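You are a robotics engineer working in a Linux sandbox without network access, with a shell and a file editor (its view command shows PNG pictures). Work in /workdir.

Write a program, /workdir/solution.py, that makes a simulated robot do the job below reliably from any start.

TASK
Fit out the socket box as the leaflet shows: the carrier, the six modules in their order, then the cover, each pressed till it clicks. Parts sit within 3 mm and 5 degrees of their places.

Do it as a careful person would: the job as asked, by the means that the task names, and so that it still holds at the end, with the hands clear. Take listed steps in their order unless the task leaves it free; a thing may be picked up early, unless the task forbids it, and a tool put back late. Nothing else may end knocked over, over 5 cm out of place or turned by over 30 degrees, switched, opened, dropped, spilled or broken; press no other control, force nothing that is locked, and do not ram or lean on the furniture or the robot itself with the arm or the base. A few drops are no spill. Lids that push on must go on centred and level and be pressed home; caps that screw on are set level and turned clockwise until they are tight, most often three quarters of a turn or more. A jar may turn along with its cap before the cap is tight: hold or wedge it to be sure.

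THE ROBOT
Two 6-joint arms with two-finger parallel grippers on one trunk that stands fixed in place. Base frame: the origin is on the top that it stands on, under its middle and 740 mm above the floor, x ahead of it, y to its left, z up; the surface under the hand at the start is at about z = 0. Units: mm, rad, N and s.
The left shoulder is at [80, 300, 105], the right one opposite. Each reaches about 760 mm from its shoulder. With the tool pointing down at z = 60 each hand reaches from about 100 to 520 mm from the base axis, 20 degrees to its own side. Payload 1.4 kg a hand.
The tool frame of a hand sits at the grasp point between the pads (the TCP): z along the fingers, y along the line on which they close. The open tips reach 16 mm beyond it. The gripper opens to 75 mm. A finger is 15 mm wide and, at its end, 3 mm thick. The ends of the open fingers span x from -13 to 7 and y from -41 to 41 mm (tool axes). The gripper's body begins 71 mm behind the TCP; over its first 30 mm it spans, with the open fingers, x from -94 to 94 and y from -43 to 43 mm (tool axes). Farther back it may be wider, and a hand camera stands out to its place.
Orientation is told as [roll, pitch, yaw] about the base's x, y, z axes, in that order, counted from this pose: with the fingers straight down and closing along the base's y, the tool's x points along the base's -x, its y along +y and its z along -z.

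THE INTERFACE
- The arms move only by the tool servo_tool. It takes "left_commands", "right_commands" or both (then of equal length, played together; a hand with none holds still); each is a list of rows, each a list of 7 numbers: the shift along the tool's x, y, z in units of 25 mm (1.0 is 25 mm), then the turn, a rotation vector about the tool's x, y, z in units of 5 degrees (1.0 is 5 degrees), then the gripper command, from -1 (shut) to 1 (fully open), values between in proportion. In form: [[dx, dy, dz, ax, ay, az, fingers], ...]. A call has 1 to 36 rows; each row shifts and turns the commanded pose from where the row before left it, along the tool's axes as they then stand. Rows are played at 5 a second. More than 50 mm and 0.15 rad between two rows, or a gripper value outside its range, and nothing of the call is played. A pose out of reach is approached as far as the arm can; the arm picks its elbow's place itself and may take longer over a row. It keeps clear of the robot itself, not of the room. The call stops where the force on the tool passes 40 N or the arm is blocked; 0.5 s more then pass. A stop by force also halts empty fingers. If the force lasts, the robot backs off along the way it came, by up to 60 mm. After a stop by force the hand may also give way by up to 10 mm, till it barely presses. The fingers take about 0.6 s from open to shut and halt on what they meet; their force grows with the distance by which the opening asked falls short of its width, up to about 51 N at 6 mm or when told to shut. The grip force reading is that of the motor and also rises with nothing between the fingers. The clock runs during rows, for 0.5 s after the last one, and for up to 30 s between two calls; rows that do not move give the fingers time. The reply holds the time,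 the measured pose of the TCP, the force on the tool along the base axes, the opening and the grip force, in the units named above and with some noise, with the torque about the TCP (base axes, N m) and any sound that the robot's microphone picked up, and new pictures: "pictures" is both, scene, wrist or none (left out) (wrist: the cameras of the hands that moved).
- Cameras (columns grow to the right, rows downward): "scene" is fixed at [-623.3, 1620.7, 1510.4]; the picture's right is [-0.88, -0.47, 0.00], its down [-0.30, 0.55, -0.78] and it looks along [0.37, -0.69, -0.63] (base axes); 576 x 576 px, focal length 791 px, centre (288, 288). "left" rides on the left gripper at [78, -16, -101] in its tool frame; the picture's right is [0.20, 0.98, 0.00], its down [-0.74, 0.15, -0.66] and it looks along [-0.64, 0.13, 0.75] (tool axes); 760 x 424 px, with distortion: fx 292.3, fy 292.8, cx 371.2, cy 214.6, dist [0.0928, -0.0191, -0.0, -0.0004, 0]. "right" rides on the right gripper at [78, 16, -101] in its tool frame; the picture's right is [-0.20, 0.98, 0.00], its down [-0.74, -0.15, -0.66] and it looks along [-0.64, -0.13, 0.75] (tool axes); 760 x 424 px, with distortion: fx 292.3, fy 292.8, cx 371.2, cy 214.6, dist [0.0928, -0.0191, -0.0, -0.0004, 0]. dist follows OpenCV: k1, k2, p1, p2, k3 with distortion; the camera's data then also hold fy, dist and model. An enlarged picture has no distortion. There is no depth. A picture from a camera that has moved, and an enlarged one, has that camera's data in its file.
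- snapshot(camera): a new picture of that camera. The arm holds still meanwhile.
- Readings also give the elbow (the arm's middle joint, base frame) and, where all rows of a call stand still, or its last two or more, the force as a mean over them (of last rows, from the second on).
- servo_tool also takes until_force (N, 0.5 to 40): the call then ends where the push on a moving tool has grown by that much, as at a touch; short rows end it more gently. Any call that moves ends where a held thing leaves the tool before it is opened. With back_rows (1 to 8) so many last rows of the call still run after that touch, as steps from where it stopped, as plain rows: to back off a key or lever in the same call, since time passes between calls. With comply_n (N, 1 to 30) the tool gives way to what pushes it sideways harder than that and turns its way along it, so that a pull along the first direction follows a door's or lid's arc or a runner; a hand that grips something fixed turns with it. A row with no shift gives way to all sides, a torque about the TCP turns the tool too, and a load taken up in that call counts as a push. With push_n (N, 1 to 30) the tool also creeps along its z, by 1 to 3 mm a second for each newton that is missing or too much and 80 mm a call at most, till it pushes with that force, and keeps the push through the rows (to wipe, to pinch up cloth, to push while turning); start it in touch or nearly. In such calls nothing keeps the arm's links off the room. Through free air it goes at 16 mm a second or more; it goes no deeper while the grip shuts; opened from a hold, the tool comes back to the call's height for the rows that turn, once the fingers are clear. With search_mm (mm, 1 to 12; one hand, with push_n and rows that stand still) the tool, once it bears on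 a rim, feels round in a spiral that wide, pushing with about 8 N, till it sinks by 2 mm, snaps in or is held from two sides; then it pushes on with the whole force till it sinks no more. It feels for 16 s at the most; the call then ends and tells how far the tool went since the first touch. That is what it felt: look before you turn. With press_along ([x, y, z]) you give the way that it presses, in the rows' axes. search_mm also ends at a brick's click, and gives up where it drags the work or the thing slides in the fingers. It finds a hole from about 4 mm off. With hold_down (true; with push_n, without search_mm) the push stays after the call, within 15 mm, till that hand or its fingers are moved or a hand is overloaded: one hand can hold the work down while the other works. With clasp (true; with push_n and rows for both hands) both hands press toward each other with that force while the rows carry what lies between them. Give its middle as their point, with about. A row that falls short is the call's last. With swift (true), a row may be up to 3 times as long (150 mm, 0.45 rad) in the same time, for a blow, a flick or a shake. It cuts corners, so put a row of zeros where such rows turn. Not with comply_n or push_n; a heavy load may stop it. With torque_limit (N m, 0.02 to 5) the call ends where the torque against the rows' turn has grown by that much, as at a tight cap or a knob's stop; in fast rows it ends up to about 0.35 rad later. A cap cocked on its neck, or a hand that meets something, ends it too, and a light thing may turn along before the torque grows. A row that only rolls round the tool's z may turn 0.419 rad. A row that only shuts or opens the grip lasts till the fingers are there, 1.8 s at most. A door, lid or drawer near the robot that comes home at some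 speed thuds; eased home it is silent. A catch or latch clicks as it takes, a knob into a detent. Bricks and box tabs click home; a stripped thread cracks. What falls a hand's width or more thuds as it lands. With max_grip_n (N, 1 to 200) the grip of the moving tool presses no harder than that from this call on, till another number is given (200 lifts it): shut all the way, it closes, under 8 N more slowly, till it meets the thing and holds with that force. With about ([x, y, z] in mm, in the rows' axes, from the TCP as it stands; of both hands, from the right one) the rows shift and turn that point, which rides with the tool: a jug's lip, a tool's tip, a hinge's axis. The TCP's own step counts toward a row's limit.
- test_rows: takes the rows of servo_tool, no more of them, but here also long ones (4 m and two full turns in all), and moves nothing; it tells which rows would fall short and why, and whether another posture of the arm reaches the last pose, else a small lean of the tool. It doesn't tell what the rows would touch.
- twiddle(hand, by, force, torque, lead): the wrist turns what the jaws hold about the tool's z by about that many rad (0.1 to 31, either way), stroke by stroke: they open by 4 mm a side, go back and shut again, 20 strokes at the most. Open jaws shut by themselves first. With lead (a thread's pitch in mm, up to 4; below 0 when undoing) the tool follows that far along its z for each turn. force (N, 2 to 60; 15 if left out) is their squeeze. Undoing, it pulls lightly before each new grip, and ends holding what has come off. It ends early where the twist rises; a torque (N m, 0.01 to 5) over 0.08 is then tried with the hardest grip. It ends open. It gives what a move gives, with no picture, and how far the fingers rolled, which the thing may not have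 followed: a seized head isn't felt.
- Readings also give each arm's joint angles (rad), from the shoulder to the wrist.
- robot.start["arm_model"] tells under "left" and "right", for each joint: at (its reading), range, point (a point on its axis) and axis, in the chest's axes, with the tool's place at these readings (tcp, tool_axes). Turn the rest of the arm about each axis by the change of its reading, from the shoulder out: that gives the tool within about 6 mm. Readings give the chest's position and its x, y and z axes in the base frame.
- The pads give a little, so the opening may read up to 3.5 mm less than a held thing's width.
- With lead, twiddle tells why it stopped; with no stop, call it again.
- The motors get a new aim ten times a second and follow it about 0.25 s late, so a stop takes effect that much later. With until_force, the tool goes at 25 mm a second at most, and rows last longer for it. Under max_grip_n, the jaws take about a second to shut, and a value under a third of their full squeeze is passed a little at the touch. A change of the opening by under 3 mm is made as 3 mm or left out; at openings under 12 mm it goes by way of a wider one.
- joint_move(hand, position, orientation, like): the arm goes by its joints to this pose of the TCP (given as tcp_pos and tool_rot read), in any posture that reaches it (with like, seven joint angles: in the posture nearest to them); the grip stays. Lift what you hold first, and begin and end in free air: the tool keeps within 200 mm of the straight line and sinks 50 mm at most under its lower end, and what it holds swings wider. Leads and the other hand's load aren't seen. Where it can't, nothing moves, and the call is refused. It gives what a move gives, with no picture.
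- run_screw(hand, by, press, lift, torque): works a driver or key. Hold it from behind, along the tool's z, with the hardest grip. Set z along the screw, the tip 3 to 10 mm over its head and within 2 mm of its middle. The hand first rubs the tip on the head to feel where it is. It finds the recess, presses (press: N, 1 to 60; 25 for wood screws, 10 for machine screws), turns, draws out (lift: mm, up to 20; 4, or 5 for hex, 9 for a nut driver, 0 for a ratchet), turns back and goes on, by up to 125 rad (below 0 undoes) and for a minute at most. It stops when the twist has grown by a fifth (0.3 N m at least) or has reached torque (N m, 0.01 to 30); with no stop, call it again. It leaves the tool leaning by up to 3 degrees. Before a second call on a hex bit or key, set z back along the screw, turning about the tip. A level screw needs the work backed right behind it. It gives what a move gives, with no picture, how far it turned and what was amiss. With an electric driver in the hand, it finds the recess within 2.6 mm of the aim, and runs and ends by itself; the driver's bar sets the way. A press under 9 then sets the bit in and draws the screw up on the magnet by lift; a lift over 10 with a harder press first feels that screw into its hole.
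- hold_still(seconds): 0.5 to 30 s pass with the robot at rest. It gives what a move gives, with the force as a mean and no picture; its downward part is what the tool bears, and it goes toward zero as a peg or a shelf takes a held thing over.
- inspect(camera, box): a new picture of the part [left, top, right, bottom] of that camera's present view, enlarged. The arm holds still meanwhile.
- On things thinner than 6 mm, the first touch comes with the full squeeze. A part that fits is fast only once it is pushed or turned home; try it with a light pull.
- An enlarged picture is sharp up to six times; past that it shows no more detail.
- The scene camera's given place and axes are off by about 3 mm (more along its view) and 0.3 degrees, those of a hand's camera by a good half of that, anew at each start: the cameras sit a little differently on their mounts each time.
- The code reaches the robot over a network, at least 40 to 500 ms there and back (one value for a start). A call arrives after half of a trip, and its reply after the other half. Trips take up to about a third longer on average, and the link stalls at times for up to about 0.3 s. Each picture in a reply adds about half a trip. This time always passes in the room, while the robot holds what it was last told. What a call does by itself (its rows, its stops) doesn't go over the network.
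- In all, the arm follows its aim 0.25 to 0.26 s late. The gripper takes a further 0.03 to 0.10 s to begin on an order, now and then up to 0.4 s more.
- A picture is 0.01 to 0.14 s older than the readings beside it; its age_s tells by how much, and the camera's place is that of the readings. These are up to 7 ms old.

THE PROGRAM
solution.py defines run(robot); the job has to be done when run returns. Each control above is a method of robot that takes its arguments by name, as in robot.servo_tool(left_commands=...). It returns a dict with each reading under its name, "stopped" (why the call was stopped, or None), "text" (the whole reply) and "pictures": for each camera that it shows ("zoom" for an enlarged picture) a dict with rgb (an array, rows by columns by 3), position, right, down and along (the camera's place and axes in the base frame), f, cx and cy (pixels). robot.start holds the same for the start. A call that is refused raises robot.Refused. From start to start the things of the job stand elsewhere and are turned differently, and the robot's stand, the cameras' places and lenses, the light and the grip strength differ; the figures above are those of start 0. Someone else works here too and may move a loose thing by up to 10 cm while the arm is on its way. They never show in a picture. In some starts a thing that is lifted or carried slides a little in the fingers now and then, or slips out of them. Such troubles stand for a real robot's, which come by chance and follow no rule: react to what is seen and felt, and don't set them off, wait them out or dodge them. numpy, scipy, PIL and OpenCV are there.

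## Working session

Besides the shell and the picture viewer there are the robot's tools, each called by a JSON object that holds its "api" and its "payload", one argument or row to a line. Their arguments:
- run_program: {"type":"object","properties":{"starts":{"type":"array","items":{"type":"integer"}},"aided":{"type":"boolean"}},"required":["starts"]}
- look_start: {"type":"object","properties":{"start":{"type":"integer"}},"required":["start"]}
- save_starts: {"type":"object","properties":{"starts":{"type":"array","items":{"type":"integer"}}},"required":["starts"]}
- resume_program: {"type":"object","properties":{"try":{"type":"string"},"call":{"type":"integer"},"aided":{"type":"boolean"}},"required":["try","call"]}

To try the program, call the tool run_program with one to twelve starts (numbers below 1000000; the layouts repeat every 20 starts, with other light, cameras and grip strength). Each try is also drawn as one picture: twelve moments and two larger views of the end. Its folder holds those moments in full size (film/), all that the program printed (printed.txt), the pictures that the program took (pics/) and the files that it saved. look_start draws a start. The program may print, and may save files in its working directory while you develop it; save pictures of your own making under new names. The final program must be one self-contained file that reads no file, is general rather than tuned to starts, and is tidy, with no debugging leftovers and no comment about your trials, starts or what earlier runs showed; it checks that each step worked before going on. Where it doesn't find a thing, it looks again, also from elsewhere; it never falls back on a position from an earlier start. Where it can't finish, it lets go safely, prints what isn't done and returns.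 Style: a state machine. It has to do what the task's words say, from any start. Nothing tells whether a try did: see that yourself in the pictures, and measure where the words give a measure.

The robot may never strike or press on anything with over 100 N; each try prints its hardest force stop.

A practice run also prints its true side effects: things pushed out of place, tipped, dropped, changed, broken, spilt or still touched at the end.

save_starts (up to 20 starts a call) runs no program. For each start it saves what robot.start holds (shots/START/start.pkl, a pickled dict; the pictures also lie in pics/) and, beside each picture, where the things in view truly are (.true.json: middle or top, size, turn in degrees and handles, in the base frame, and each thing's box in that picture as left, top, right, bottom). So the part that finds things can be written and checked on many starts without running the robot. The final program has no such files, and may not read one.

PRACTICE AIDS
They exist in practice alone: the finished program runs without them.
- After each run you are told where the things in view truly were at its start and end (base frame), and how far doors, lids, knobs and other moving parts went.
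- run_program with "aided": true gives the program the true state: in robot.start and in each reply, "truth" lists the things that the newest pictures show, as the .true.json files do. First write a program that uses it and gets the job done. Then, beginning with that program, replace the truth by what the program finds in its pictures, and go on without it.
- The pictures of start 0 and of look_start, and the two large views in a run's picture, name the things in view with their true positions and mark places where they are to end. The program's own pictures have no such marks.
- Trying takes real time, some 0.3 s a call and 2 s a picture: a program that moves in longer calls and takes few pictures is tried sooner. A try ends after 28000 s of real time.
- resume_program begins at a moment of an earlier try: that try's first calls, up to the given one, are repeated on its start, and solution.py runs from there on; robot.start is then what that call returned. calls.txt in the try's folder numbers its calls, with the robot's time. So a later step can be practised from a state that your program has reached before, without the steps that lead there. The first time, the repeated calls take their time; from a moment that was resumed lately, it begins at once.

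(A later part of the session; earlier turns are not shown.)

```bash
cd /workdir; cat src/p0*.py src/p1*.py src/p2*.py
```

```text
"""Fits out the socket box: the carrier, the six modules in the leaflet's order, the cover.

Things are found by fitting edge models to the pictures. The box serves as the target on
which both arms are calibrated. A planner picks grasps, and where needed stands a part up
or passes it to the other arm by way of the table. Each part is steered over its place by
the hand camera and pressed till it clicks. Units are mm and rad; poses are 4 x 4 matrices.
"""
import re
from contextlib import suppress
from copy import copy
from itertools import islice, product

import cv2
import numpy as np
from scipy.spatial import ConvexHull
from scipy.spatial.transform import Rotation

# ---------------------------------------------------------------- geometry

EX, EY, EZ = np.eye(3)
DEG = np.pi / 180
DOWN = np.diag([-1.0, 1.0, -1.0])
CORNERS = np.array(list(product((-1.0, 1.0), repeat=3)))
QUARTER_TURN = np.array([[0.0, -1, 0, 0], [1, 0, 0, 0], [0, 0, 1, 0], [0, 0, 0, 1]])
HALF_TURN = QUARTER_TURN @ QUARTER_TURN


def turn(vector):
    return cv2.Rodrigues(np.asarray(vector, float))[0]


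def turn_of(matrix):
    return Rotation.from_matrix(matrix[..., :3, :3]).as_rotvec()


def turns(axis, angles):
    """A stack of rotation matrices about the axis with that index."""
    i, j = (axis + 1) % 3, (axis + 2) % 3
    out = np.zeros(np.shape(angles) + (3, 3))
    out[..., axis, axis] = 1
    out[..., i, i] = out[..., j, j] = np.cos(angles)
    out[..., j, i] = np.sin(angles)
    out[..., i, j] = -out[..., j, i]
    return out


def pose(rotation=np.eye(3), position=(0, 0, 0)):
    lead = np.broadcast_shapes(np.shape(rotation)[:-2], np.shape(position)[:-1])
    out = np.zeros(lead + (4, 4))
    out[..., :3, :3], out[..., :3, 3], out[..., 3, 3] = rotation, position, 1
    return out


def shift(x=0.0, y=0.0, z=0.0):
    return pose(position=(x, y, z))


def flat_pose(x, y, z, yaw):
    return pose(turns(2, yaw), (x, y, z))


def inverse(T):
    back = np.swapaxes(T[..., :3, :3], -1, -2)
    return pose(back, -(back @ T[..., :3, 3:])[..., 0])


def carry(T, points):
    """The points moved by a pose, or by each of a stack of poses."""
    offset = T[..., :3, 3] if np.ndim(points) == 1 else T[..., None, :3, 3]
    return points @ np.swapaxes(T[..., :3, :3], -1, -2) + offset


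def nudged(T, step, centre=np.zeros(3)):
    """T shifted and turned by a step in its own axes, about a point of its own."""
    rotation = turn(step[3:])
    return T @ pose(rotation, step[:3] + centre - rotation @ centre)


def step_between(A, B, centre=np.zeros(3)):
    """The step that nudges A to B."""
    D = inverse(A) @ B
    return np.concatenate([carry(D, centre) - centre, turn_of(D)], -1)


def length(vectors):
    return np.linalg.norm(vectors, axis=-1)


def unit(vectors):
    return vectors / np.maximum(length(vectors), 1e-9)[..., None]


def yaw_of(T):
    return np.arctan2(T[1, 0], T[0, 0])


# ---------------------------------------------------------------- shapes of the things

class Shape:
    """Edges to fit, blocks that hide them or can be hit, and spots of a known paint."""

    def __init__(self):
        self.lines, self.blocks, self.spots = [], [], []

    def line(self, a, b):
        self.lines.append((np.array(a, float), np.array(b, float)))

    def loop(self, points):
        for a, b in zip(points, np.roll(points, 1, axis=0)):
            self.line(a, b)

    def rect(self, a, b, z, x=0.0, y=0.0):
        self.loop([(x + i * a, y + j * b, z) for i, j in ((1, 1), (-1, 1), (-1, -1), (1, -1))])

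    def circle(self, radius, z, x=0.0, y=0.0, sides=24):
        angles = np.arange(sides) * 2 * np.pi / sides
        radius /= np.cos(np.pi / sides)
        self.loop([(x + radius * np.cos(t), y + radius * np.sin(t), z) for t in angles])

    def posts(self, a, b, low, high, inset=0.0):
        for i, j in product((1, -1), repeat=2):
            self.line((i * (a - inset), j * (b - inset), low), (i * a, j * b, high))

    def block(self, a, b, low, high, x=0.0, y=0.0):
        self.blocks.append((x, y, (low + high) / 2, a, b, (high - low) / 2))

    def ring(self, a, b, inner_a, inner_b, low, high):
        for side in (1, -1):
            self.block(a, (b - inner_b) / 2, low, high, y=side * (b + inner_b) / 2)
            self.block((a - inner_a) / 2, b, low, high, x=side * (a + inner_a) / 2)

    def paint(self, colour, xs, ys, zs):
        self.spots += [(colour, point) for point in product(xs, ys, zs)]

    def add(self, other, offset):
        self.lines += [(a + offset, b + offset) for a, b in other.lines]
        self.blocks += [(*(block[:3] + offset), *block[3:]) for block in other.solid]

    def finish(self, spacing):
        counts = [max(1, int(length(b - a) / spacing)) for a, b in self.lines]
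        self.points = np.array([a + (b - a) * (k + 0.5) / n
                                for (a, b), n in zip(self.lines, counts) for k in range(n)])
        self.tangents = np.repeat([unit(b - a) for a, b in self.lines], counts, axis=0)
        self.solid = np.array(self.blocks)
        low = (self.solid[:, :3] - self.solid[:, 3:]).min(0)
        high = (self.solid[:, :3] + self.solid[:, 3:]).max(0)
        self.centre, self.half = (low + high) / 2, (high - low) / 2
        self.radius = length(self.half)
        self.corners = self.centre + CORNERS * self.half
        self.spot_paints = np.array([PAINTS.index(c) for c, _ in self.spots], int)
        self.spot_points = np.array([p for _, p in self.spots], float).reshape(-1, 3)
        return self

    def hulls(self, placed):
        return [carry(placed, block[:3] + CORNERS * block[3:]) for block in self.solid]

    def hides(self, points, eye):
        """Which of the points lie behind a block, seen from the eye."""
        rays = unit(eye - points)
        rays = np.where(np.abs(rays) < 1e-9, 1e-9, rays)[:, None]
        middle = (self.solid[:, :3] - points[:, None]) / rays
        reach = (self.solid[:, 3:] - 0.02) / np.abs(rays)
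        enter, leave = (middle - reach).max(2), (middle + reach).min(2)
        return (leave > np.maximum(enter, 0) + 0.25).any(1)


PAINTS = ['dark', 'white', 'red', 'yellow', 'green', 'blue', 'orange']
RIM, PLATE_TOP, CARRIER_TOP, COVER_TOP, BOARD_TOP = 58.0, 21.5, 14.0, 19.0, 9.0
CAP_FOOT, CAP_TOP, CAP_HALF, BOWL_FLOOR = 24.7, 38.0, 22.5, 26.0
SHEET = pose(turns(0, 60 * DEG), (0, -96, 2))


def box_shape():
    s = Shape()
    s.block(139.4, 59.4, 3, PLATE_TOP)
    s.rect(139.4, 59.4, PLATE_TOP)
    s.rect(139.4, 59.4, 3)
    s.posts(139.4, 59.4, 3, PLATE_TOP)
    s.ring(105, 30, 95.5, 25, PLATE_TOP, RIM)
    s.rect(105, 30, RIM)
    s.rect(95.5, 25, RIM)
    s.rect(105, 30, PLATE_TOP)
    s.posts(105, 30, PLATE_TOP, RIM)
    for y in (2.4, 4.7, -2.4, -4.7):
        s.line((-95.5, y, RIM - 15.75), (95.5, y, RIM - 15.75))
    s.rect(35.4, 8.15, PLATE_TOP, y=-44.75)
    s.paint('orange', (-110, -116, -122), (-3, 3), (44,))
    return s.finish(4)


def carrier_shape():
    s, flange = Shape(), 5.7
    s.ring(98.5, 25.9, 92.1, 21.5, flange, CARRIER_TOP)
    s.ring(94, 23, 92.1, 21.5, 0, flange)
    for rect in ((98.5, 25.9, CARRIER_TOP), (98.5, 25.9, flange), (92.1, 21.5, CARRIER_TOP), (92.1, 21.5, 0), (94, 23, 0)):
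        s.rect(*rect)
    s.posts(98.5, 25.9, flange, CARRIER_TOP)
    for x in np.arange(-2, 3) * 23.5:
        s.block(1.05, 21.5, flange, CARRIER_TOP, x=x)
        for side, z in product((1.05, -1.05), (flange, CARRIER_TOP)):
            s.line((x + side, -21.5, z), (x + side, 21.5, z))
        s.paint('dark', (x,), (-12, 0, 12), (CARRIER_TOP,))
    s.paint('dark', np.linspace(-90, 90, 10), (-23.7, 23.7), (CARRIER_TOP,))
    s.paint('dark', (-95, 95), (-12, 0, 12), (CARRIER_TOP,))
    return s.finish(3)


def cover_shape():
    s = Shape()
    s.ring(105, 30, 93.6, 23.4, 11, COVER_TOP)
    s.ring(105, 30, 100, 27, 0, 11)
    for rect in ((105, 30, COVER_TOP), (105, 30, 0), (93.6, 23.4, COVER_TOP), (93.6, 23.4, 11), (100, 27, 0)):
        s.rect(*rect)
    s.posts(105, 30, 0, COVER_TOP)
    s.paint('white', np.linspace(-95, 95, 10), (-26.5, 26.5), (COVER_TOP,))
    s.paint('white', (-99, 99), (-14, 0, 14), (COVER_TOP,))
    return s.finish(3)


def module_shape(colour, half):
    """A coloured cap on a dark body with a bevelled foot, and what its kind has on top."""
    s, bevel, inset, brim = Shape(), 2.25, 1.5, 37.75
    a, b, body_a, body_b = half - 0.27, CAP_HALF - 0.25, half - 1.8, 20.5
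    s.block(a, b, CAP_FOOT, brim)
    s.rect(a, b, CAP_FOOT)
    s.rect(a, b, brim)
    s.posts(a, b, CAP_FOOT, brim)
    s.block(body_a, body_b, bevel, CAP_FOOT)
    s.rect(body_a, body_b, bevel)
    s.posts(body_a, body_b, bevel, CAP_FOOT)
    s.block(body_a - inset, body_b - inset, 0, bevel)
    s.rect(body_a - inset, body_b - inset, 0)
    s.posts(body_a, body_b, 0, bevel, inset)
    if half == CAP_HALF:
        s.circle(18.75, CAP_TOP)
    elif colour == 'dark':
        s.block(8.8, 18.95, brim, 39.9)
        s.rect(8.8, 18.95, 39.9)
        s.rect(4.1, 1.6, 40.4)
    elif colour == 'yellow':
        for y in (9, -9):
            s.rect(6.6, 2.8, 38.15, y=y)
    elif colour == 'green':
        s.block(7.7, 13.05, brim, 39.3)
        s.rect(7.7, 13.05, 39.3)
    else:
        s.block(5.5, 5.5, brim, 44)
        s.circle(8, 42.7, sides=12)
        s.circle(6.5, 44.2, sides=12)
    across, along = np.array([-0.5, 0.5]) * a, (-14, 0, 14)
    s.paint(colour, (-a, a), along, (30, 34))
    s.paint(colour, across, (-b, b), (32,))
    s.paint(colour, (-0.8 * a, 0.8 * a), (-18, 18), (40 if colour == 'dark' else CAP_TOP,))
    s.paint('dark', (-body_a, body_a), along, (7, 15))
    s.paint('dark', across, (-body_b, body_b), (11,))
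    s.paint('dark', across, (-10, 10), (0,))
    return s.finish(2.5)


def board_shape(a, b):
    s = Shape()
    s.block(a, b, 0, BOARD_TOP)
    s.rect(a, b, BOARD_TOP)
    s.rect(a, b, 0)
    return s.finish(6)


def leaflet_shape():
    """The sheet's outline, its panels and the drawing from above, on the leaning stand."""
    s = Shape()
    s.block(210, 96, -2, -1)
    sheet = Shape()
    sheet.rect(210, 152.5, 0, y=152.5)
    sheet.rect(45.5, 19.7, 0, 151.5, 63)
    for u in (-100.3, 0, 100.3):
        sheet.line((u, 7, 0), (u, 272, 0))
    for t in (140, 272):
        sheet.line((-200, t, 0), (200, t, 0))
    s.lines = [(carry(SHEET, a), carry(SHEET, b)) for a, b in sheet.lines]
    return s.finish(6)


class Part:
    """A part to fit: its shape, its seat in the box, and where it was last seen."""

    def __init__(self, name, shape, paint, seat, mouth, entry):
        """The part enters its place at the mouth's height over the seat, and clears all at the entry's.

        It sinks to the snug height without force. A module gives the one before it a berth.
        """
        self.name, self.shape, self.paint = name, shape, paint
        self.seat, self.mouth, self.entry = seat, mouth, entry
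        self.frame = shape.half[0] > 50
        self.socket = not self.frame and shape.half[0] > 20
        self.snug = 4.0 if self.frame else 6.0 if self.socket else 10.5
        self.berth = 0.0 if self.frame or paint == 'white' else 0.6
        self.pose, self.in_doubt, self.lifted, self.fitted = None, False, False, False
        self.failed_grasps, self.shunned, self.doubts, self.moves, self.jams, self.pin_evidence = [], [], 0, 0, 0, 0

    @property
    def middle(self):
        return carry(self.pose, self.shape.centre)

    def attitudes(self, leaning):
        """The ways a module can lie on a flat top, or also lean on something, in every direction."""
        rests = [(np.eye(3), np.pi / 2 if self.socket else np.pi), (turns(0, np.pi), np.pi)]
        for axis in (1,) if self.socket else (1, 0):
            tilts = (85,) if not leaning else (20, 45, 65, 85, 105) if axis else (20, 85)
            rests += [(turns(axis, tilt * DEG), 2 * np.pi) for tilt in tilts]
        return [turns(2, yaw) @ rest for rest, span in rests for yaw in np.arange(0, span - 0.01, 11.25 * DEG)]

    def block(self, placed):
        """The block that the part takes up at a pose."""
        return placed @ shift(*self.shape.centre), self.shape.half

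    def balls(self):
        """Balls (x, y, z, radius) that roughly fill the part."""
        centre, half = self.shape.centre, self.shape.half
        radius = min(half.min(), 13)
        steps = [np.linspace(radius - h, h - radius, int(np.ceil(h / radius - 0.2))) for h in half]
        return np.array([(*(centre + offset), radius + 1) for offset in product(*steps)])


def parts_in_order():
    """The parts as the leaflet orders them; the box's x runs from the gland to the far end."""
    modules = [('white socket', 'white', -70), ('black rocker', 'dark', -35.25), ('yellow charger', 'yellow', -11.75),
               ('green pilot light', 'green', 11.75), ('blue dimmer', 'blue', 35.25), ('red socket', 'red', 70)]
    return [Part('carrier', carrier_shape(), 'dark', shift(z=RIM - 6), 6, 30),
            *(Part(name, module_shape(paint, 22.5 if 'socket' in name else 11.25), paint, shift(x, 0, 41.5), 24.5, 46)
              for name, paint, x in modules),
            Part('cover', cover_shape(), 'white', shift(z=RIM), 9, 36)]


# ---------------------------------------------------------------- pictures and edge fitting

def sample(image, pixels, border=cv2.BORDER_REPLICATE):
    """The image read between its pixels, at an array of (column, row) pairs."""
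    grid = np.asarray(pixels, np.float32)
    values = cv2.remap(image, grid.reshape(len(grid), -1, 2), None, cv2.INTER_LINEAR, borderMode=border)
    return values.reshape(grid.shape[:-1] + image.shape[2:])


def edge_field(image, blocked):
    """Edge strength (0 to 1) times the cosine and sine of twice the edge's angle."""
    log = np.log(image + 20)
    gx, gy = cv2.Sobel(log, -1, 1, 0) / 8, cv2.Sobel(log, -1, 0, 1) / 8
    xx, yy, xy = (gx * gx).sum(2), (gy * gy).sum(2), (gx * gy).sum(2)
    field = np.dstack([yy - xx, -2 * xy]) / (xx + yy + 0.05 ** 2)[..., None]
    field[cv2.dilate(blocked, np.ones((3, 3), np.uint8)) > 0] = 0
    return field


def doubled(tangents):
    angle = 2 * np.arctan2(tangents[:, 1], tangents[:, 0])
    return np.c_[np.cos(angle), np.sin(angle)].astype(np.float32)


class View:
    """A picture, its lens, the camera's pose, the pixels that are blocked and the shapes that may screen others."""

    def __init__(self, rgb, focal, centre, radial, camera):
        self.image = cv2.GaussianBlur(rgb.astype(np.float32), (0, 0), 0.7)
        self.focal, self.centre, self.radial = np.array(focal), np.array(centre), radial
        self.camera = camera
        self.size = np.array(rgb.shape[1::-1])
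        self.blocked = np.zeros(rgb.shape[:2], np.uint8)
        self.wood = np.median(self.image[::8, ::8].reshape(-1, 3), axis=0)
        self.arm = self.joints = self.behind_fingers = None
        self.screens = []

    @classmethod
    def of(cls, picture):
        u, _, vt = np.linalg.svd(np.c_[picture['right'], picture['down'], picture['along']])
        return cls(picture['rgb'], (picture['f'], picture.get('fy', picture['f'])),
                   (picture['cx'] - 0.5, picture['cy'] - 0.5), picture.get('dist', (0, 0))[:2],
                   pose(u @ vt, picture['position']))

    def project(self, points):
        """Pixels of points given in the camera's axes."""
        flat = points[..., :2] / np.maximum(points[..., 2:], 1)
        r2 = np.minimum((flat * flat).sum(-1, keepdims=True), 3)
        return self.centre + self.focal * flat * (1 + self.radial[0] * r2 + self.radial[1] * r2 * r2)

    def pixels(self, points):
        return self.project(carry(inverse(self.camera), points))

    def rays(self, pixels):
        flat = bent = (pixels - self.centre) / self.focal
        for _ in range(6 if self.radial[0] else 0):
            r2 = (flat * flat).sum(-1, keepdims=True)
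            flat = bent / (1 + self.radial[0] * r2 + self.radial[1] * r2 * r2)
        return np.concatenate([flat, np.ones_like(flat[..., :1])], -1)

    def shows(self, pixels):
        inside = ((pixels > 3) & (pixels < self.size - 4)).all(-1)
        column, row = pixels[inside].round().astype(int).T
        inside[inside] = self.blocked[row, column] == 0
        return inside

    def screened(self, placed, points):
        """Which points of a thing at that pose lie behind one of the screens."""
        hidden = np.zeros(len(points), bool)
        for shape, at in self.screens:
            hidden |= shape.hides(carry(inverse(at) @ placed, points), carry(inverse(at), self.camera[:3, 3]))
        return hidden

    def grain(self, point):
        """About how many mm a pixel covers at that point."""
        return max(carry(inverse(self.camera), point)[2], 30) / self.focal[0]

    def block(self, hulls, margin):
        """Blocks what lies behind convex things, each given by its corners."""
        for corners in hulls:
            local = carry(inverse(self.camera), corners)
            spread = np.linspace(local[:, None], local, 5).reshape(-1, 3)
            grown = (spread[:, None] + CORNERS * margin).reshape(-1, 3)
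            grown = grown[grown[:, 2] > 0.5 * length(grown[:, :2])]
            if len(grown):
                cv2.fillConvexPoly(self.blocked, cv2.convexHull(self.project(grown).astype(np.int32)), 1)

    def balance(self, tint):
        """Takes the wood to be of this tint, and as light as most of the picture."""
        free = self.image[::6, ::6][self.blocked[::6, ::6] == 0]
        if len(free):
            self.wood = tint / tint.mean() * np.percentile(free.mean(1), 60)

    def share_shown(self, shape, placed):
        points = carry(inverse(self.camera) @ placed, shape.points[::3])
        return (self.shows(self.project(points)) & (points[:, 2] > 20)).mean()

    def patch(self, point, radius, grain):
        """The surroundings of a point, as a camera aimed at it would see them."""
        offset = carry(inverse(self.camera), point)
        aim = turn(unit(np.cross(EZ, offset)) * np.arccos(unit(offset)[2]))
        half, focal = int(radius / grain), length(offset) / grain
        steps = np.arange(-half, half + 1) / focal
        rays = np.dstack([*np.meshgrid(steps, steps), np.ones((2 * half + 1,) * 2)]) @ aim.T
        source = self.project(rays * 1000)
        shrink = grain / self.grain(point)
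        image = cv2.GaussianBlur(self.image, (0, 0), 0.4 * shrink) if shrink > 1.5 else self.image
        out = View(sample(image, source), (focal, focal), (half, half), (0, 0), self.camera @ pose(aim))
        out.blocked, out.wood = (~self.shows(source)).astype(np.uint8), self.wood
        return out


class Fit:
    """A shape's pose as seen in a view, with how well and how much of it was seen."""

    def __init__(self, view, shape, placed, prior, reaches, spots=True):
        self.view, self.shape = view, shape
        weight = np.diag(np.asarray(prior, float) ** -2) if np.ndim(prior) == 1 else prior
        grain = view.grain(carry(placed, shape.centre))
        self.pose = placed
        for reach in reaches:
            reach = max(reach / grain, 0.9)
            self.match(reach)
            for _ in range(3):
                misses, jacobian = self.misses()
                trust = 0.3 * self.strength / (misses ** 2 + (0.5 * reach) ** 2)
                self.information = jacobian.T @ (jacobian * trust[:, None])
                pull = jacobian.T @ (trust * misses) + weight @ step_between(placed, self.pose, shape.centre)
                self.pose = nudged(self.pose, -np.linalg.solve(self.information + weight, pull), shape.centre)
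        support = self.strength * np.exp(-0.5 * (self.misses()[0] / reach) ** 2)
        self.edges = float(support.sum() / (len(support) + 3))
        self.paint = self.paint_match() if spots and shape.spots else 1.0
        self.merit = self.edges * (0.3 + 0.7 * self.paint)
        self.score = self.merit * ramp(self.seen, -0.1, 0.6)

    def match(self, reach):
        """Finds the picture's edge next to each visible point of the shape's edges."""
        view, shape = self.view, self.shape
        local = inverse(view.camera) @ self.pose
        open_to_eye = ~shape.hides(shape.points, inverse(local)[:3, 3])
        points = carry(local, shape.points)
        seen = open_to_eye & (points[:, 2] > 20) & view.shows(view.project(points)) & ~view.screened(self.pose, shape.points)
        self.seen = seen.sum() / max(open_to_eye.sum(), 1)
        self.points, self.index, points = shape.points[seen], np.nonzero(seen)[0], points[seen]
        self.strength, self.planes = np.zeros(0), np.zeros((0, 3))
        if not seen.any():
            return
        pixels = view.project(points)
        tangents = view.project(points + shape.tangents[seen] @ local[:3, :3].T) - pixels
        normals = unit(tangents) @ [[0, 1], [-1, 0]]
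        offsets = np.arange(-int(2.5 * reach + 2), int(2.5 * reach + 2) + 1)
        grid = (pixels[:, None, None] + offsets[:, None, None] * normals[:, None, None]
                + np.linspace(-1, 1, 5)[:, None] * tangents[:, None, None])
        profile = sample(view.image, grid).mean(2)
        slope, offsets = length(profile[:, 2:] - profile[:, :-2]) / 2, offsets[1:-1]
        contrast = slope / (profile[:, 1:-1].mean(2) + 20)
        strength = contrast / (contrast + 0.04) * (contrast > 0.008)
        peak = np.pad((slope[:, 1:-1] >= slope[:, 2:]) & (slope[:, 1:-1] > slope[:, :-2]), ((0, 0), (1, 1)))
        merit = peak * strength * np.exp(-0.5 * (offsets / reach) ** 2)
        rows, best = np.arange(len(pixels)), np.clip(merit.argmax(1), 1, len(offsets) - 2)
        before, at, after = (slope[rows, best + k] for k in (-1, 0, 1))
        fine = np.clip(0.5 * (before - after) / np.minimum(before - 2 * at + after, -1e-6), -0.5, 0.5)
        found = pixels + (offsets[best] + fine)[:, None] * normals
        planes = unit(np.cross(view.rays(found), view.rays(found + unit(tangents))))
        per_pixel = np.abs((planes * (view.rays(found + normals) - view.rays(found))).sum(1)) * points[:, 2]
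        self.planes = planes / np.maximum(per_pixel, 1e-3)[:, None]
        self.strength = np.where(merit[rows, best] > 0, strength[rows, best], 0)

    def misses(self):
        """Distances in pixels from the matched edges, and how a nudge changes them."""
        local = inverse(self.view.camera) @ self.pose
        normals = self.planes @ local[:3, :3]
        return ((carry(local, self.points) * self.planes).sum(1),
                np.c_[normals, np.cross(self.points - self.shape.centre, normals)])

    def weight(self):
        """How firmly the fit pins the pose down, given that the camera's own pose is a little off."""
        local = inverse(self.view.camera) @ self.pose
        back, lever = local[:3, :3].T, carry(local, self.shape.centre)
        spread = np.block([[back, -back @ np.cross(np.eye(3), lever)], [np.zeros((3, 3)), back]])
        shake = np.repeat([0.7, 0.003] if self.view.arm else [4.0, 0.006], 3)
        own = np.linalg.inv(0.1 * self.information + np.diag([1e-4] * 3 + [4] * 3))
        return np.linalg.inv(own + spread * shake ** 2 @ spread.T)

    def paint_match(self):
        """How well the spots in plain view show their paints; the worst paint counts the most."""
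        shape, camera = self.shape, inverse(self.pose) @ self.view.camera
        pixels = self.view.pixels(carry(self.pose, shape.spot_points))
        seen = self.view.shows(pixels) & ~self.view.screened(self.pose, shape.spot_points)
        for eye in carry(camera, 0.16 * length(camera[:3, 3] - shape.centre) * np.array([EX, -EX, EY, -EY])):
            seen &= ~shape.hides(shape.spot_points, eye)
        if not seen.any():
            return 0.7
        paints = shape.spot_paints[seen]
        shown = paint_shares(sample(self.view.image, pixels[seen]), self.view.wood)[np.arange(len(paints)), paints]
        return float(0.5 * shown.mean() + 0.5 * min(shown[paints == p].mean() for p in set(paints)))


def ramp(value, low, high):
    return np.clip((value - low) / (high - low), 0, 1)


def paint_shares(rgb, wood):
    """How much each colour looks like each of the paints, judged against the table's wood."""
    log = np.log((rgb + 8) / (wood + 8)).astype(np.float32)
    a, b, light = log[..., 0] - log[..., 1], log[..., 1] - log[..., 2], log.mean(-1)
    red = ramp(a - np.maximum(b, 0), 0.15, 0.3) * ramp(b, 0.18, 0.08)
    yellow = ramp(b - 0.8 * a, 0.11, 0.2) * ramp(a + 0.1 * light, -0.2, -0.1)
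    green = ramp(a + 0.1 * light, -0.12, -0.22) * ramp(b - 0.5 * a, 0.02, 0.11)
    blue = ramp(b, -0.2, -0.27) * ramp(a, 0.1, 0)
    orange = ramp(a - 0.3 * b, 0.12, 0.25) * ramp(b, -0.07, 0.02)
    plain, grey = 1 - np.maximum.reduce([red, yellow, green, blue]), ramp(b, -0.06, -0.11)
    dark = plain * np.maximum(ramp(light, -0.5, -0.9), grey * ramp(light, 0.25, 0))
    white = plain * ramp(light, -0.8, -0.3) * (0.4 + 0.6 * grey * ramp(light, -0.3, 0.15))
    return np.stack([dark, white, red, yellow, green, blue, orange], -1)


def slide(view, shape, guesses, radius, grain, keep):
    """Slides each guess over the picture; gives the best few, each where it fits best."""
    middle = carry(guesses[0], shape.centre)
    depth = length(middle - view.camera[:3, 3])
    extent = shape.radius * min(1.8, depth / max(depth - 0.7 * shape.radius, 1))
    patch = view.patch(middle, extent + radius, grain)
    maps = np.dstack([edge_field(patch.image, patch.blocked),
                      paint_shares(patch.image, patch.wood) * (patch.blocked == 0)[..., None]])
    span = int(radius / grain)
    maps = np.pad(cv2.GaussianBlur(maps, (0, 0), 1.3).transpose(2, 0, 1), ((0, 0), (span, span), (span, span)))
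    windows = np.lib.stride_tricks.sliding_window_view(maps, (2 * span + 1,) * 2, (1, 2))[..., ::2, ::2]
    thin = slice(None, None, max(1, len(shape.points) // 160))
    points, tangents = shape.points[thin], shape.tangents[thin]

    def shown(model_points, local):
        pixels = patch.project(carry(local, model_points))
        open_to_eye = ~shape.hides(model_points, inverse(local)[:3, 3])
        seen = open_to_eye & ((pixels > 0) & (pixels < patch.size - 1)).all(1)
        return seen, pixels[seen], max(open_to_eye.sum(), 1)

    found = []
    for guess in guesses:
        local = inverse(patch.camera) @ guess
        seen, pixels, count = shown(points, local)
        angles = doubled(patch.project(carry(local, points[seen] + tangents[seen])) - pixels)
        column, row = pixels.round().astype(int).T
        score = np.einsum('nc,cnij->ij', angles, windows[:2, row, column]) / count
        seen, pixels, count = shown(shape.spot_points, local)
        column, row = pixels.round().astype(int).T
        score += 0.4 * windows[2 + shape.spot_paints[seen], row, column].sum(0) / max(count, 20)
        down, right = (np.array(np.unravel_index(score.argmax(), score.shape)) * 2 - span) / patch.focal
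        found.append((score.max(), patch.camera @ pose(turn((-down, right, 0))) @ local))
    found.sort(key=lambda entry: -entry[0])
    return [placed for _, placed in found[:keep]]
```

```bash
cd /workdir; cat src/p3*.py src/p6*.py src/p7*.py
```

```text
# ---------------------------------------------------------------- the arms' geometry

# Joint angles here count from the pose with the upper arm upright and the rest pointing
# ahead, about z, y, y, y, z and x, and are alike for both arms.
SHOULDER, UPPER_ARM = np.array([20.0, 0, 105]), np.array([0, 0, 264.0])
FOREARM, WRIST = np.array([245.0, 0, 60]), np.array([74.0, 0, 0])
FLANGE = pose([[0, 0, 1], [0, 1, 0], [-1, 0, 0]], (166.3, 0, -44))
CAMERA = pose(turns(1, -41.05 * DEG) @ turns(2, 90 * DEG), (79.3, 0, -101.05))
JOINT_LOW = np.array([-2.58, -1.536, -1.16, -1.536, -1.4, -2.059])
JOINT_HIGH = np.array([2.58, 2.059, 1.484, 1.536, 1.4, 2.059])
FULL_OPEN, TIP, PAD = 75.0, 16.0, np.array([1.0, 0, 11])

# How far off an arm may be: its joints' zeros, their sag, the camera's mount, the arm's foot.
ARM_SPREADS = np.r_[0.015, 0.015, 0.015, 0.05, 0.05, 0.05, [0.005] * 3, [1.5] * 3, [0.003] * 3, [20] * 3, 0.01, 0.01, 0.001]

# Balls (x, z, radius) that fill a finger, and balls (x, y, z, radius) round the rest of the hand.
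FINGER_BALLS = np.array([(5.5, 14.5, 1.5), (-3.5, 14.5, 1.5), (4, 4, 3), (-6, 4, 3), (-14, 4, 3),
                         (3, -8, 5), (-12, -8, 5), (-25, -8, 5), (0, -24, 10), (-18, -24, 10),
                         (-35, -24, 10), (-2, -45, 14), (-28, -45, 14), (-54, -45, 14), (-84, -60, 13)])
HAND_BALLS = np.array([(-82, 30, -74, 17), (-82, -30, -74, 17), (0, 30, -72, 17), (0, -30, -72, 17),
                       (-80, 0, -92, 21), (-44, 0, -95, 36), (-44, 0, -130, 36), (-44, 0, -166, 48),
                       (20, 10, -115, 14), (50, 13, -115, 14), (84, 17, -108, 21)], float)

# Blocks for the camera's post and the arms' feet: as they show, and as the robot keeps clear of them.
POST = [(shift(z=55), np.array([50.0, 36, 55])), (shift(z=23), np.array([36.0, 50, 23])),
        (pose(turns(1, -17 * DEG), (-90, 0, 370)), np.array([30.0, 30, 300]))]
STANDS = POST + [(shift(60, side * 300, 5), np.array([40.0, 104, 10])) for side in (1, -1)]
TRUNK = POST + [(shift(60, side * 300, 28), np.array([42.0, 106, 28])) for side in (1, -1)]


def finger_hulls(width):
    """The corners of the two fingers, in tool axes."""
    outline = [(7, 16, 3), (-5, 16, 3), (8, -12, 8), (-34, -12, 8), (9, -45, 21), (9, -76, 21), (-94, -58, 21)]
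    return [np.array([(x, side * (width / 2 + depth), z) for x, z, thick in outline for depth in (0, thick)])
            for side in (1, -1)]


def body_hull():
    return (-42, 0, -86) + CORNERS * (52, 44, 15)


def to_segment(points, a, b):
    """Distances of points (n, k, 3) from the segments a to b (n, 3)."""
    way, offsets = (b - a)[:, None], points - a[:, None]
    share = np.clip((offsets * way).sum(-1) / (way * way).sum(-1), 0, 1)
    return length(offsets - share[..., None] * way)


class Obstacles:
    """Blocks, each a pose and its half sizes, and a floor below which all is solid."""

    def __init__(self, blocks, floor):
        self.blocks, self.floor = blocks, floor

    def gaps(self, points):
        """How far each point of each set lies from the floor or a block near it."""
        points = points.astype(np.float32)
        gaps, low, high = points[..., 2] - self.floor, points.min(1) - 90, points.max(1) + 90
        for placed, half in self.blocks:
            reach = np.abs(placed[:3, :3]) @ half
            near = ((placed[:3, 3] + reach > low) & (placed[:3, 3] - reach < high)).all(1)
            out = np.abs(carry(inverse(placed).astype(np.float32), points[near])) - np.float32(half)
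            x, y, z = out[..., 0], out[..., 1], out[..., 2]
            outside = np.sqrt(np.maximum(x, 0) ** 2 + np.maximum(y, 0) ** 2 + np.maximum(z, 0) ** 2)
            gaps[near] = np.minimum(gaps[near], outside + np.minimum(np.maximum(np.maximum(x, y), z), 0))
        return gaps


class Chain:
    """One arm's kinematics. The joints as read differ from the true ones by the calibration."""

    def __init__(self, side):
        self.side = side
        self.sign = 1 if side == 'left' else -1
        self.base = np.array([60.0, 300.0 * self.sign, 0.0])
        self.calibration = np.zeros(len(ARM_SPREADS))
        self.barred = np.zeros((0, 6))

    def frames(self, q):
        """The shoulder, elbow, wrist pitch and wrist points, the last link's axes and the tool."""
        heading = turns(2, q[..., 0])
        upper, fore, last = (heading @ turns(1, q[..., 1:k].sum(-1)) for k in (2, 3, 4))
        shoulder = self.base + heading @ SHOULDER
        elbow = shoulder + upper @ UPPER_ARM
        pitch = elbow + fore @ FOREARM
        wrist = pitch + last @ WRIST
        tool = pose(last @ turns(2, q[..., 4]) @ turns(0, q[..., 5]), wrist) @ FLANGE
        return shoulder, elbow, pitch, wrist, last, tool

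    def forward(self, q):
        return self.frames(q)[-1]

    def backward(self, tool, stretched=False):
        """The joints for a tool pose; where it is out of reach, not a number or else those of the stretched arm."""
        flange = tool @ inverse(FLANGE)
        wrist = flange[..., :3, 3] - self.base
        heading = np.arctan2(wrist[..., 1], wrist[..., 0])
        M = turns(2, -heading) @ flange[..., :3, :3]
        pitch = np.arctan2(-M[..., 2, 0], M[..., 0, 0])
        pitch = np.where(pitch < -np.pi / 2, pitch + 2 * np.pi, pitch)
        out = length(wrist[..., :2]) - SHOULDER[0] - WRIST[0] * np.cos(pitch)
        up = wrist[..., 2] - SHOULDER[2] + WRIST[0] * np.sin(pitch)
        a, b, c = UPPER_ARM[2], length(FOREARM), np.hypot(out, up)
        cosine = (a * a + c * c - b * b) / (2 * a * c)
        upper = np.arctan2(out, up) - np.arccos(np.where(np.abs(cosine) < 1, cosine, 1 if stretched else np.nan))
        fore = np.arctan2(out - a * np.sin(upper), up - a * np.cos(upper)) - np.arctan2(FOREARM[0], FOREARM[2])
        fore = np.where(fore < -np.pi, fore + 2 * np.pi, fore)
        return np.stack([heading, upper, fore - upper, pitch - fore, np.arcsin(np.clip(M[..., 1, 0], -1, 1)),
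                         np.arctan2(-M[..., 1, 2], M[..., 1, 1])], -1)

    def offsets(self, q, calibration):
        """True less read joint angles: a fixed part, and a sag that grows with the overhang."""
        shoulder, elbow, pitch, _, _, tool = self.frames(q)
        ahead = turns(2, q[..., 0])[..., 0]
        hand = carry(tool, np.array([-40.0, 0, -110]))
        levers = [((mass - joint) * ahead).sum(-1) / 250
                  for mass, joint in (((hand + pitch + elbow) / 3, shoulder), ((hand + pitch) / 2, elbow), (hand, pitch))]
        zero = np.zeros(q.shape[:-1])
        return calibration[:6] + np.stack([zero, *(c * v for c, v in zip(calibration[6:9], levers)), zero, zero], -1)

    def tool_at(self, q, calibration=None):
        """Where the tool truly is when the joints read q."""
        calibration = self.calibration if calibration is None else calibration
        footing = nudged(np.eye(4), calibration[15:], self.base)
        return footing @ self.forward(q + self.offsets(q, calibration))

    def joints_for(self, tool):
        """What the joints read when the tool truly is at that pose."""
        footing = nudged(np.eye(4), self.calibration[15:], self.base)
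        q = self.backward(inverse(footing) @ tool)
        return q - self.offsets(q - self.offsets(q, self.calibration), self.calibration)

    @staticmethod
    def slack(q):
        """The least angle left to a joint's limit."""
        return np.nan_to_num(np.minimum(q - JOINT_LOW, JOINT_HIGH - q).min(-1), nan=-1)

    def hand_balls(self, width, load=None):
        x, z, radius = FINGER_BALLS.T
        balls = [np.c_[x, side * (width / 2 + np.minimum(radius, 12)), z, radius] for side in (1, -1)]
        balls.append(HAND_BALLS * (1, -self.sign, 1, 1))
        return np.vstack(balls if load is None else balls + [load])

    def clearance(self, q, obstacles, width, load=None, wary=0.0):
        """The least gap of the arm, the hand and its load to the room and the arm itself.

        The warier, the less a gap counts that lies far from the fingertips. Postures near
        those that the robot has barred count as blocked.
        """
        shoulder, elbow, pitch, wrist, last, _ = self.frames(q + self.offsets(q, self.calibration))
        hand = self.hand_balls(width, load)
        points = carry(self.tool_at(q), hand[:, :3])
        links = np.stack([wrist + 40 * last[..., 2], wrist + 75 * last[..., 2], pitch, 0.67 * pitch + 0.33 * elbow,
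                          0.33 * pitch + 0.67 * elbow, elbow, (elbow + shoulder) / 2], 1)
        gaps = obstacles.gaps(np.concatenate([points, links], 1)) - np.r_[hand[:, 3], 46, 44, 48, 40, 40, 55, 50]
        bulky = np.nonzero((hand[:, 3] > 12) | (np.arange(len(hand)) >= 2 * len(FINGER_BALLS)))[0]
        for a, b, radius in ((shoulder, elbow, 40), (self.base + 0 * shoulder, shoulder, 53)):
            gaps[:, bulky] = np.minimum(gaps[:, bulky], to_segment(points[:, bulky], a, b) - hand[bulky, 3] - radius)
        camera = 2 * len(FINGER_BALLS) + len(HAND_BALLS) - 1
        gaps[:, camera] = np.minimum(gaps[:, camera], to_segment(points[:, None, camera], elbow, pitch)[:, 0] - 45)
        remote = np.r_[np.minimum(np.hypot(hand[:, 0], hand[:, 2] - TIP) / 150, 1), np.ones(7)]
        unlike = np.abs(q[:, None] - self.barred).max(2).min(1, initial=9)
        return np.minimum((gaps / (1 + wary * remote)).min(1), 150 * unlike - 9)

    def jacobian(self, q, point):
        """How a point of the tool shifts, and how the tool turns, with each joint (base axes)."""
        tools = self.tool_at(np.vstack([q, q + 1e-4 * np.eye(6)]))
        spins = turn_of(tools[1:, :3, :3] @ tools[0, :3, :3].T)
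        return np.c_[carry(tools[1:], point) - carry(tools[0], point), spins].T / 1e-4

    def between(self, a, b, stride):
        """Joint angles from a to b, so spaced that no part of the hand moves farther than the stride."""
        sweep = carry(self.forward(np.linspace(a, b, 5)), np.array([(0, 0, 30), (100, 0, -100), (-100, 0, -70)]))
        steps = length(np.diff(sweep, axis=0)).max() * 4 / stride
        return np.linspace(a, b, int(steps) + 2)

    def route(self, start, goal, obstacles, width, load, rng):
        """Joint angles to pass on a clear way from start to goal, or None."""
        ends = self.clearance(np.array([start, goal]), obstacles, width, load)
        tips = self.forward(np.array([start, goal]))[:, :3, 3]

        def shortfall(a, b, wanted):
            path = self.between(a, b, 14)
            away = length(self.forward(path)[:, None, :3, 3] - tips)
            needed = np.minimum(wanted, (ends - 2 + 0.12 * away).min(1))
            return (needed - self.clearance(path, obstacles, width, load)).max()

        def raised(q, amount):
            lift = rng.uniform(0, 1, 3) * amount
            via = q + (0, -lift[0], lift[0] * rng.uniform(-0.5, 1.2) - 0.6 * lift[1], 0.6 * lift[1], 0, 0)
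            return np.clip(via + rng.normal(size=6) * 0.25 * lift[2], JOINT_LOW + 0.08, JOINT_HIGH - 0.08)

        def withdrawn(q):
            """Joint angles with the hand raised and drawn toward the arm's foot."""
            tool = self.forward(q)
            way = rng.uniform(20, 120) * EZ + rng.uniform(0, 90) * unit((self.base - tool[:3, 3]) * (1, 1, 0))
            return np.clip(np.nan_to_num(self.backward(pose(position=way) @ tool) - q) + q, JOINT_LOW + 0.08, JOINT_HIGH - 0.08)

        for wanted, tries in ((25, 40), (15, 60), (7, 150), (4, 300)):
            if shortfall(start, goal, wanted) <= 0:
                return [goal]
            heads, tails = [start], [goal]
            for k in range(tries):
                amount, share = 0.25 + 1.0 * k / tries, rng.uniform(0, 0.6)
                head, tail = ((withdrawn(start), withdrawn(goal)) if k % 2 else
                              (raised(start + share * (goal - start), amount), raised(goal + share * (start - goal), amount)))
                if shortfall(start, head, wanted) <= 0:
                    heads.append(head)
                    for via in tails[:1] + tails[:0:-1][:4]:
                        if shortfall(head, via, wanted) <= 0:
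                            return [head, via, goal]
                if shortfall(tail, goal, wanted) <= 0:
                    tails.append(tail)
                    for via in heads[:1] + heads[:0:-1][:4]:
                        if shortfall(via, tail, wanted) <= 0:
                            return [via, tail, goal]
        return None


# ---------------------------------------------------------------- what stands on the table

class Room:
    """Where the things are, as far as seen."""

    def __init__(self, arms):
        self.arms, self.parts = arms, parts_in_order()
        self.box_shape, self.leaflet_shape = box_shape(), leaflet_shape()
        self.box, self.box_height, self.box_lost = None, 0, False
        self.leaflet, self.boards = None, []

    @property
    def loose(self):
        """The parts that are known to lie about."""
        held = [arm.held for arm in self.arms]
        return [part for part in self.parts if part.pose is not None and not part.fitted and part not in held]

    @property
    def missing(self):
        return [part for part in self.parts if part.pose is None]

    @property
    def next_part(self):
        return next((part for part in self.parts if not part.fitted), None)

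    def over_box(self, part, placed):
        return (np.abs(carry(inverse(self.box) @ placed, part.shape.centre)[:2]) < (110, 35)).all()

    def assembly(self):
        """The shape of the box with what has been fitted to it."""
        shape = Shape()
        shape.add(self.box_shape, np.zeros(3))
        shape.spots = self.box_shape.spots
        for part in self.parts:
            if part.fitted:
                shape.add(part.shape, part.seat[:3, 3])
        return shape.finish(3)

    def box_blocks(self):
        blocks = [(shift(z=PLATE_TOP / 2), (140, 60, PLATE_TOP / 2)), (shift(z=RIM / 2), (105, 30, RIM / 2)),
                  (shift(-117, 0, 38), (13, 12, 12))]
        blocks += [part.block(part.seat) for part in self.parts if part.fitted]
        return [(self.box @ placed, np.array(half, float)) for placed, half in blocks]

    def standing_blocks(self, without=()):
        """All that rises above the table and the boards."""
        if self.leaflet is None:
            return TRUNK + [(shift(300, 0, 0), np.array([400.0, 900, 85])), (shift(630, 0, 150), np.array([130.0, 500, 150]))]
        leaflet = [(self.leaflet @ SHEET @ shift(0, 150, -20), np.array([220.0, 163, 27])),
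                   (self.leaflet @ shift(0, 40, 80), np.array([212.0, 65, 80]))]
        return TRUNK + self.box_blocks() + leaflet + [part.block(part.pose) for part in self.loose if part not in without]

    def obstacles(self, arm, without=(), floor=0, planning=False):
        """What that arm can run into, leaving out the parts named."""
        blocks = self.standing_blocks(without) + [(placed @ shift(*shape.centre), shape.half) for placed, shape in self.boards]
        other = self.arms[arm is self.arms[0]]
        shoulder, elbow, pitch, wrist, _, tool = other.frames(other.parked if planning else other.q)
        hand = carry(tool, other.hand_balls(FULL_OPEN)[:, :3])
        for points in (np.array([other.base, shoulder, elbow]), np.array([elbow, pitch, wrist]), hand):
            low, high = points.min(0) - 55, points.max(0) + 55
            blocks.append((shift(*(low + high) / 2), (high - low) / 2))
        return Obstacles(blocks, floor)

    def level(self, points):
        """The height of the flat top under each point; not a number near an edge or off the known table."""
        flats = [(placed, shape.half[:2], BOARD_TOP) for placed, shape in self.boards] + [(self.leaflet, (210, 96), np.nan)]
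        known = [carry(placed, CORNERS * (*half, 0)) for placed, half, _ in flats]
        known += [carry(placed, CORNERS * half) for placed, half in STANDS + self.box_blocks()]
        sides = ConvexHull(np.vstack(known)[:, :2]).equations
        height = np.where((points[..., :2] @ sides[:, :2].T + sides[:, 2]).max(-1) < -10, 0.0, np.nan)
        for placed, half, top in flats:
            beyond = (np.abs(carry(inverse(placed), points)[..., :2]) - half).max(-1)
            height = np.where(beyond < -12, top, np.where(beyond < 12, np.nan, height))
        return height

    def update_views(self, views):
        """Gives the hand cameras' views their poses by the newest calibration."""
        for view in views:
            if view.arm:
                view.camera = view.arm.tool_at(view.joints) @ view.arm.mount

    def masked(self, views, box):
        """The views with the stands, the leaflet and the known loose parts blocked, and the box if so told."""
        hulls = [carry(placed, CORNERS * half) for placed, half in STANDS + (self.box_blocks() if box else [])]
        hulls.append(carry(self.leaflet @ SHEET, (0, 152.5, 0) + CORNERS * (210, 152.5, 1)))
        out = [copy(view) for view in views]
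        for view in out:
            view.blocked = view.blocked.copy()
            view.block(hulls, 3)
            view.block([hull for part in self.loose for hull in part.shape.hulls(part.pose)], 1)
        return out

    def block_nearer(self, view, part):
        """Blocks what stands between the camera and a part."""
        eye, hulls = view.camera[:3, 3], []
        for other in self.loose:
            if other is not part and length(other.middle - eye) < length(part.middle - eye):
                hulls += other.shape.hulls(other.pose)
        view.block(hulls, 0.5)

    def find_boards(self, views):
        """Finds the boards on which the frames and the modules were laid out."""
        top_map, self.boards = TopMap(views, BOARD_TOP), []
        for shape, frames in ((board_shape(125, 110), True), (board_shape(110, 100), False)):
            middles = [part.middle for part in self.loose if part.frame == frames]
            zone, found = top_map.within(np.mean(middles or [self.box[:3, 3]], axis=0), 110), []
            for placed in top_map.places(shape, BOARD_TOP, np.arange(0, 180, 2) * DEG, 8, zone):
                fits = [seek_near(view, shape, placed, 10, 0, (10, 10, 2, 0.01, 0.01, 0.04))
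                        for view in best_views(views, shape, placed, 4)]
                if fits:
                    placed = fused(fits)
                    merits = [Fit(fit.view, shape, placed, (2, 2, 1, 0.005, 0.005, 0.005), (2, 1)).edges for fit in fits]
                    found.append((np.mean(merits), flat_pose(*placed[:2, 3], 0, yaw_of(placed))))
            if found:
                self.boards.append((max(found, key=lambda entry: entry[0])[1], shape))


# ---------------------------------------------------------------- choosing grasps and places

HOVER, FINGER_ROOM = 45.0, 11.0


def hover_over(tools, height=HOVER):
    """The tool poses raised, in the plane between the fingers."""
    closing = tools[..., :3, 1]
    return pose(position=height * unit(EZ - closing * closing[..., 2:])) @ tools


class Grasps:
    """The ways to hold a part: tool poses in its axes, widths, drawbacks, and which can seat it."""

    LEANS = range(-170, 181, 10)

    def __init__(self, part):
        rows, half = [], part.shape.half
        if part.frame:
            tips = 8.5 if part.paint == 'dark' else 7
            for yaw, lean, along in product((0, 180), range(-30, 31, 10), (0, -25, 25, -50, 50)):
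                rows.append((yaw, 0, lean, along, tips + self.overhang(lean), 2 * half[1], (along / 25) ** 2 + (lean / 20) ** 2, 1))
        else:
            for yaw, lean in product((0, 180, 90, 270), self.LEANS):
                width = 2 * half[1 if yaw % 180 == 0 else 0]
                if abs(lean) <= 30:
                    rows.append((yaw, 0, lean, 0, CAP_FOOT + 3 + self.overhang(lean), width, (lean / 25) ** 2, yaw % 180 == 0))
                elif abs(lean) <= 120:
                    rows.append((yaw, 0, lean, 2.5 * np.sign(lean), 32, width, 0.5, 0))
                else:
                    rows.append((yaw, 0, lean, 0, 10, width - 3, 1, 0))
            out = 8 if part.socket else 2.5
            for roll, lean in product((90, -90), self.LEANS):
                rows.append((0, roll, lean, out * np.sin(lean * DEG), half[2] + out * np.cos(lean * DEG), 2 * half[2], 2.5, 0))
        yaw, roll, lean, aside, height, self.widths, self.drawbacks, seats = np.array(rows, float).T
        sides = shift(z=half[2]) @ pose(turns(2, yaw * DEG) @ turns(0, roll * DEG)) @ shift(z=-half[2])
        self.poses = sides @ pose(turns(1, lean * DEG) @ DOWN, np.c_[aside, 0 * aside, height]) @ shift(*-PAD)
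        self.seats = seats > 0

    @staticmethod
    def overhang(lean):
        """How far a fingertip reaches below the middle of its pad."""
        return 5 * np.cos(lean * DEG) + 6 * abs(np.sin(lean * DEG))


class Plan:
    """What it costs to get a part to its seat, from each grasp and from each free place on the table."""

    ASKEW = 2.0

    def __init__(self, room, part):
        self.room, self.part, self.grasps = room, part, Grasps(part)
        self.setting_down = 5.0 + 3 * max(part.moves - 2, 0)
        self.failed = np.reshape(part.failed_grasps, (-1, 4, 4))
        self.seating = np.min([[self.seat_costs(arm, twin @ self.grasps.poses, self.grasps.widths) for arm in room.arms]
                               for twin in (np.eye(4), HALF_TURN)], axis=0)
        self.seating[:, ~self.grasps.seats] = np.inf
        self.onward, self.places, self.from_place = self.seating, None, None
        if part in room.loose and self.choices().min() > self.setting_down:
            self.add_places()

    def strain(self, arm, tools, widths, hover=HOVER, without=()):
        """How risky it is to come down to each of these tool poses; infinite where it can't be done."""
        costs = np.full(len(tools), np.inf)
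        index = np.nonzero((tools[:, 2, 2] < -0.45) & (length(tools[:, :3, 3] - arm.base) < 700))[0]
        index = index[arm.slack(arm.backward(tools[index])) > -0.1]
        low, high = arm.joints_for(tools[index]), arm.joints_for(hover_over(tools[index], hover))
        slack = np.minimum(arm.slack(low), arm.slack(high))
        obstacles = self.room.obstacles(arm, (self.part, *without), planning=True)
        for width in np.unique(widths[index]):
            own = (slack > 0.03) & (widths[index] == width)
            if own.any():
                gap = np.min([arm.clearance(q[own], obstacles, min(width + FINGER_ROOM, FULL_OPEN), wary=2.5)
                              for q in (low, (low + high) / 2, high)], axis=0)
                costs[index[own]] = np.where(gap > 0.7, (0.1 / slack[own]) ** 2 + (3 / np.maximum(gap, 0.7)) ** 2, np.inf)
        return costs + 1 + tools[:, 2, 2]

    def seat_costs(self, arm, grasps, widths):
        """The cost of seating the part with each grasp; one that hides a module's foot from the camera is dear."""
        hidden = np.maximum(grasps[:, 2, 0] - 0.09, 0) * (not self.part.frame)
        tools = shift(z=5) @ self.room.box @ self.part.seat @ grasps
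        return self.strain(arm, tools, widths, self.part.entry - 5) + (hidden / 0.12) ** 2

    def hold_costs(self, places, without=()):
        """The cost of each grasp by each arm at each of these poses of the part."""
        tools, widths = (places[:, None] @ self.grasps.poses).reshape(-1, 4, 4), np.tile(self.grasps.widths, len(places))
        return np.array([self.strain(arm, tools, widths, without=without).reshape(len(places), -1) for arm in self.room.arms])

    def picks(self, without=()):
        """The cost of taking the part from where it lies, by arm and grasp; one like those that failed is dear."""
        tools = self.part.pose @ self.grasps.poses
        likeness = np.exp(15 * (np.einsum('nij,kij->nk', tools[:, :3, :3], self.failed[:, :3, :3]) - 3)).sum(1)
        hidden = np.array([self.share_hidden(hover_over(tools, 18) @ arm.mount, without) for arm in self.room.arms])
        return self.hold_costs(self.part.pose[None], without)[:, 0] + self.grasps.drawbacks + 1.5 * likeness ** 2 + 12 * hidden ** 2

    def share_hidden(self, cameras, without):
        """How much of a module other things hide from each of these cameras."""
        if self.part.frame:
            return np.zeros(len(cameras))
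        shape = self.part.shape
        corners = carry(self.part.pose, shape.centre + 0.7 * CORNERS * shape.half)
        sights = corners[:, None] + unit(cameras[:, None, :3, 3] - corners)[:, :, None] * np.arange(8, 90, 8)[:, None]
        gaps = Obstacles(self.room.standing_blocks((self.part, *without)), -1000).gaps(sights.reshape(len(cameras), -1, 3))
        return (gaps.reshape(sights.shape[:3]) < 0).any(2).mean(1)

    def choices(self, without=()):
        return self.picks(without) + self.onward

    def free_places(self):
        """Poses in which the part could rest on a flat top, clear of other things."""
        part, shape, places = self.part, self.part.shape, []
        standing = Obstacles(self.room.standing_blocks((part,)), -1000)
        spots, chosen = np.array(list(product(range(140, 520, 10), range(-560, 680, 10), [20.0]))), []
        spots = spots[np.ptp(self.room.level(spots[:, None] + CORNERS * 18), axis=1) == 0]
        room = np.minimum(standing.gaps(spots[:, None])[:, 0], 80)
        while room.max() > 40:
            chosen.append(spots[room.argmax()] * (1, 1, 0))
            room[length(spots[:, :2] - chosen[-1][:2]) < 48] = 0
        spots = np.reshape(chosen, (-1, 3))
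        lying = (abs(part.pose[2, 1]) > 0.6, part.pose[2, 2] < 0.6 or not part.socket)
        rests = [(np.eye(3), np.pi)] + [(turns(axis, 85 * DEG), 2 * np.pi) for axis in (0, 1) if lying[axis] and not part.frame]
        for rotation in np.vstack([turns(2, np.arange(12) * span / 12) @ rest for rest, span in rests]):
            corners = (shape.corners - shape.centre) @ rotation.T
            levels = self.room.level(spots[:, None] + corners * (1 if part.frame else 0.7))
            flat = np.ptp(levels, axis=1) == 0
            placed = pose(rotation, spots[flat] + (levels[flat, :1] - corners[:, 2].min()) * EZ - rotation @ shape.centre)
            places.append(placed[standing.gaps(carry(placed, part.balls()[:, :3])).min(1) > 28])
        return np.vstack(places)

    def add_places(self):
        """Also weighs the ways that set the part down once or twice."""
        self.places = self.free_places()
        if not len(self.places):
            return
        holds = self.hold_costs(self.places)
        puts = holds
        if not self.part.frame:
            by_lean = holds.reshape(*holds.shape[:2], -1, len(Grasps.LEANS))
            askew = np.minimum(np.roll(by_lean, 1, -1), np.roll(by_lean, -1, -1)).reshape(holds.shape)
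            puts = np.minimum(holds, askew + self.ASKEW)
        for _ in range(2):
            self.from_place = (holds + self.grasps.drawbacks + self.onward[:, None]).min((0, 2))
            self.onward = np.minimum(self.seating, (puts + self.from_place[:, None]).min(1) + self.setting_down)

    def best_place(self, arm):
        """Where to set down what that arm holds: the cost, and the part's pose when it is let go."""
        if self.places is None:
            self.add_places()
        tilts = (0,) if self.part.frame else (0, 5, -5, 10, -10)
        options = []
        for tilt, twin in product(tilts if len(self.places) else (), (np.eye(4), HALF_TURN)):
            turned = self.places @ twin
            axis = arm.grasp[:3, 1]
            poses = shift(z=abs(tilt) * 0.15) @ turned @ nudged(np.eye(4), np.r_[0, 0, 0, axis * tilt * DEG], self.part.shape.centre)
            costs = self.strain(arm, poses @ arm.grasp, np.full(len(poses), arm.width)) + self.ASKEW * (tilt / 10) ** 2
            costs += np.minimum(self.from_place, 1000)
            options.append((costs.min() + self.setting_down, poses[costs.argmin()]))
        return min(options, key=lambda option: option[0], default=(np.inf, None))
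```

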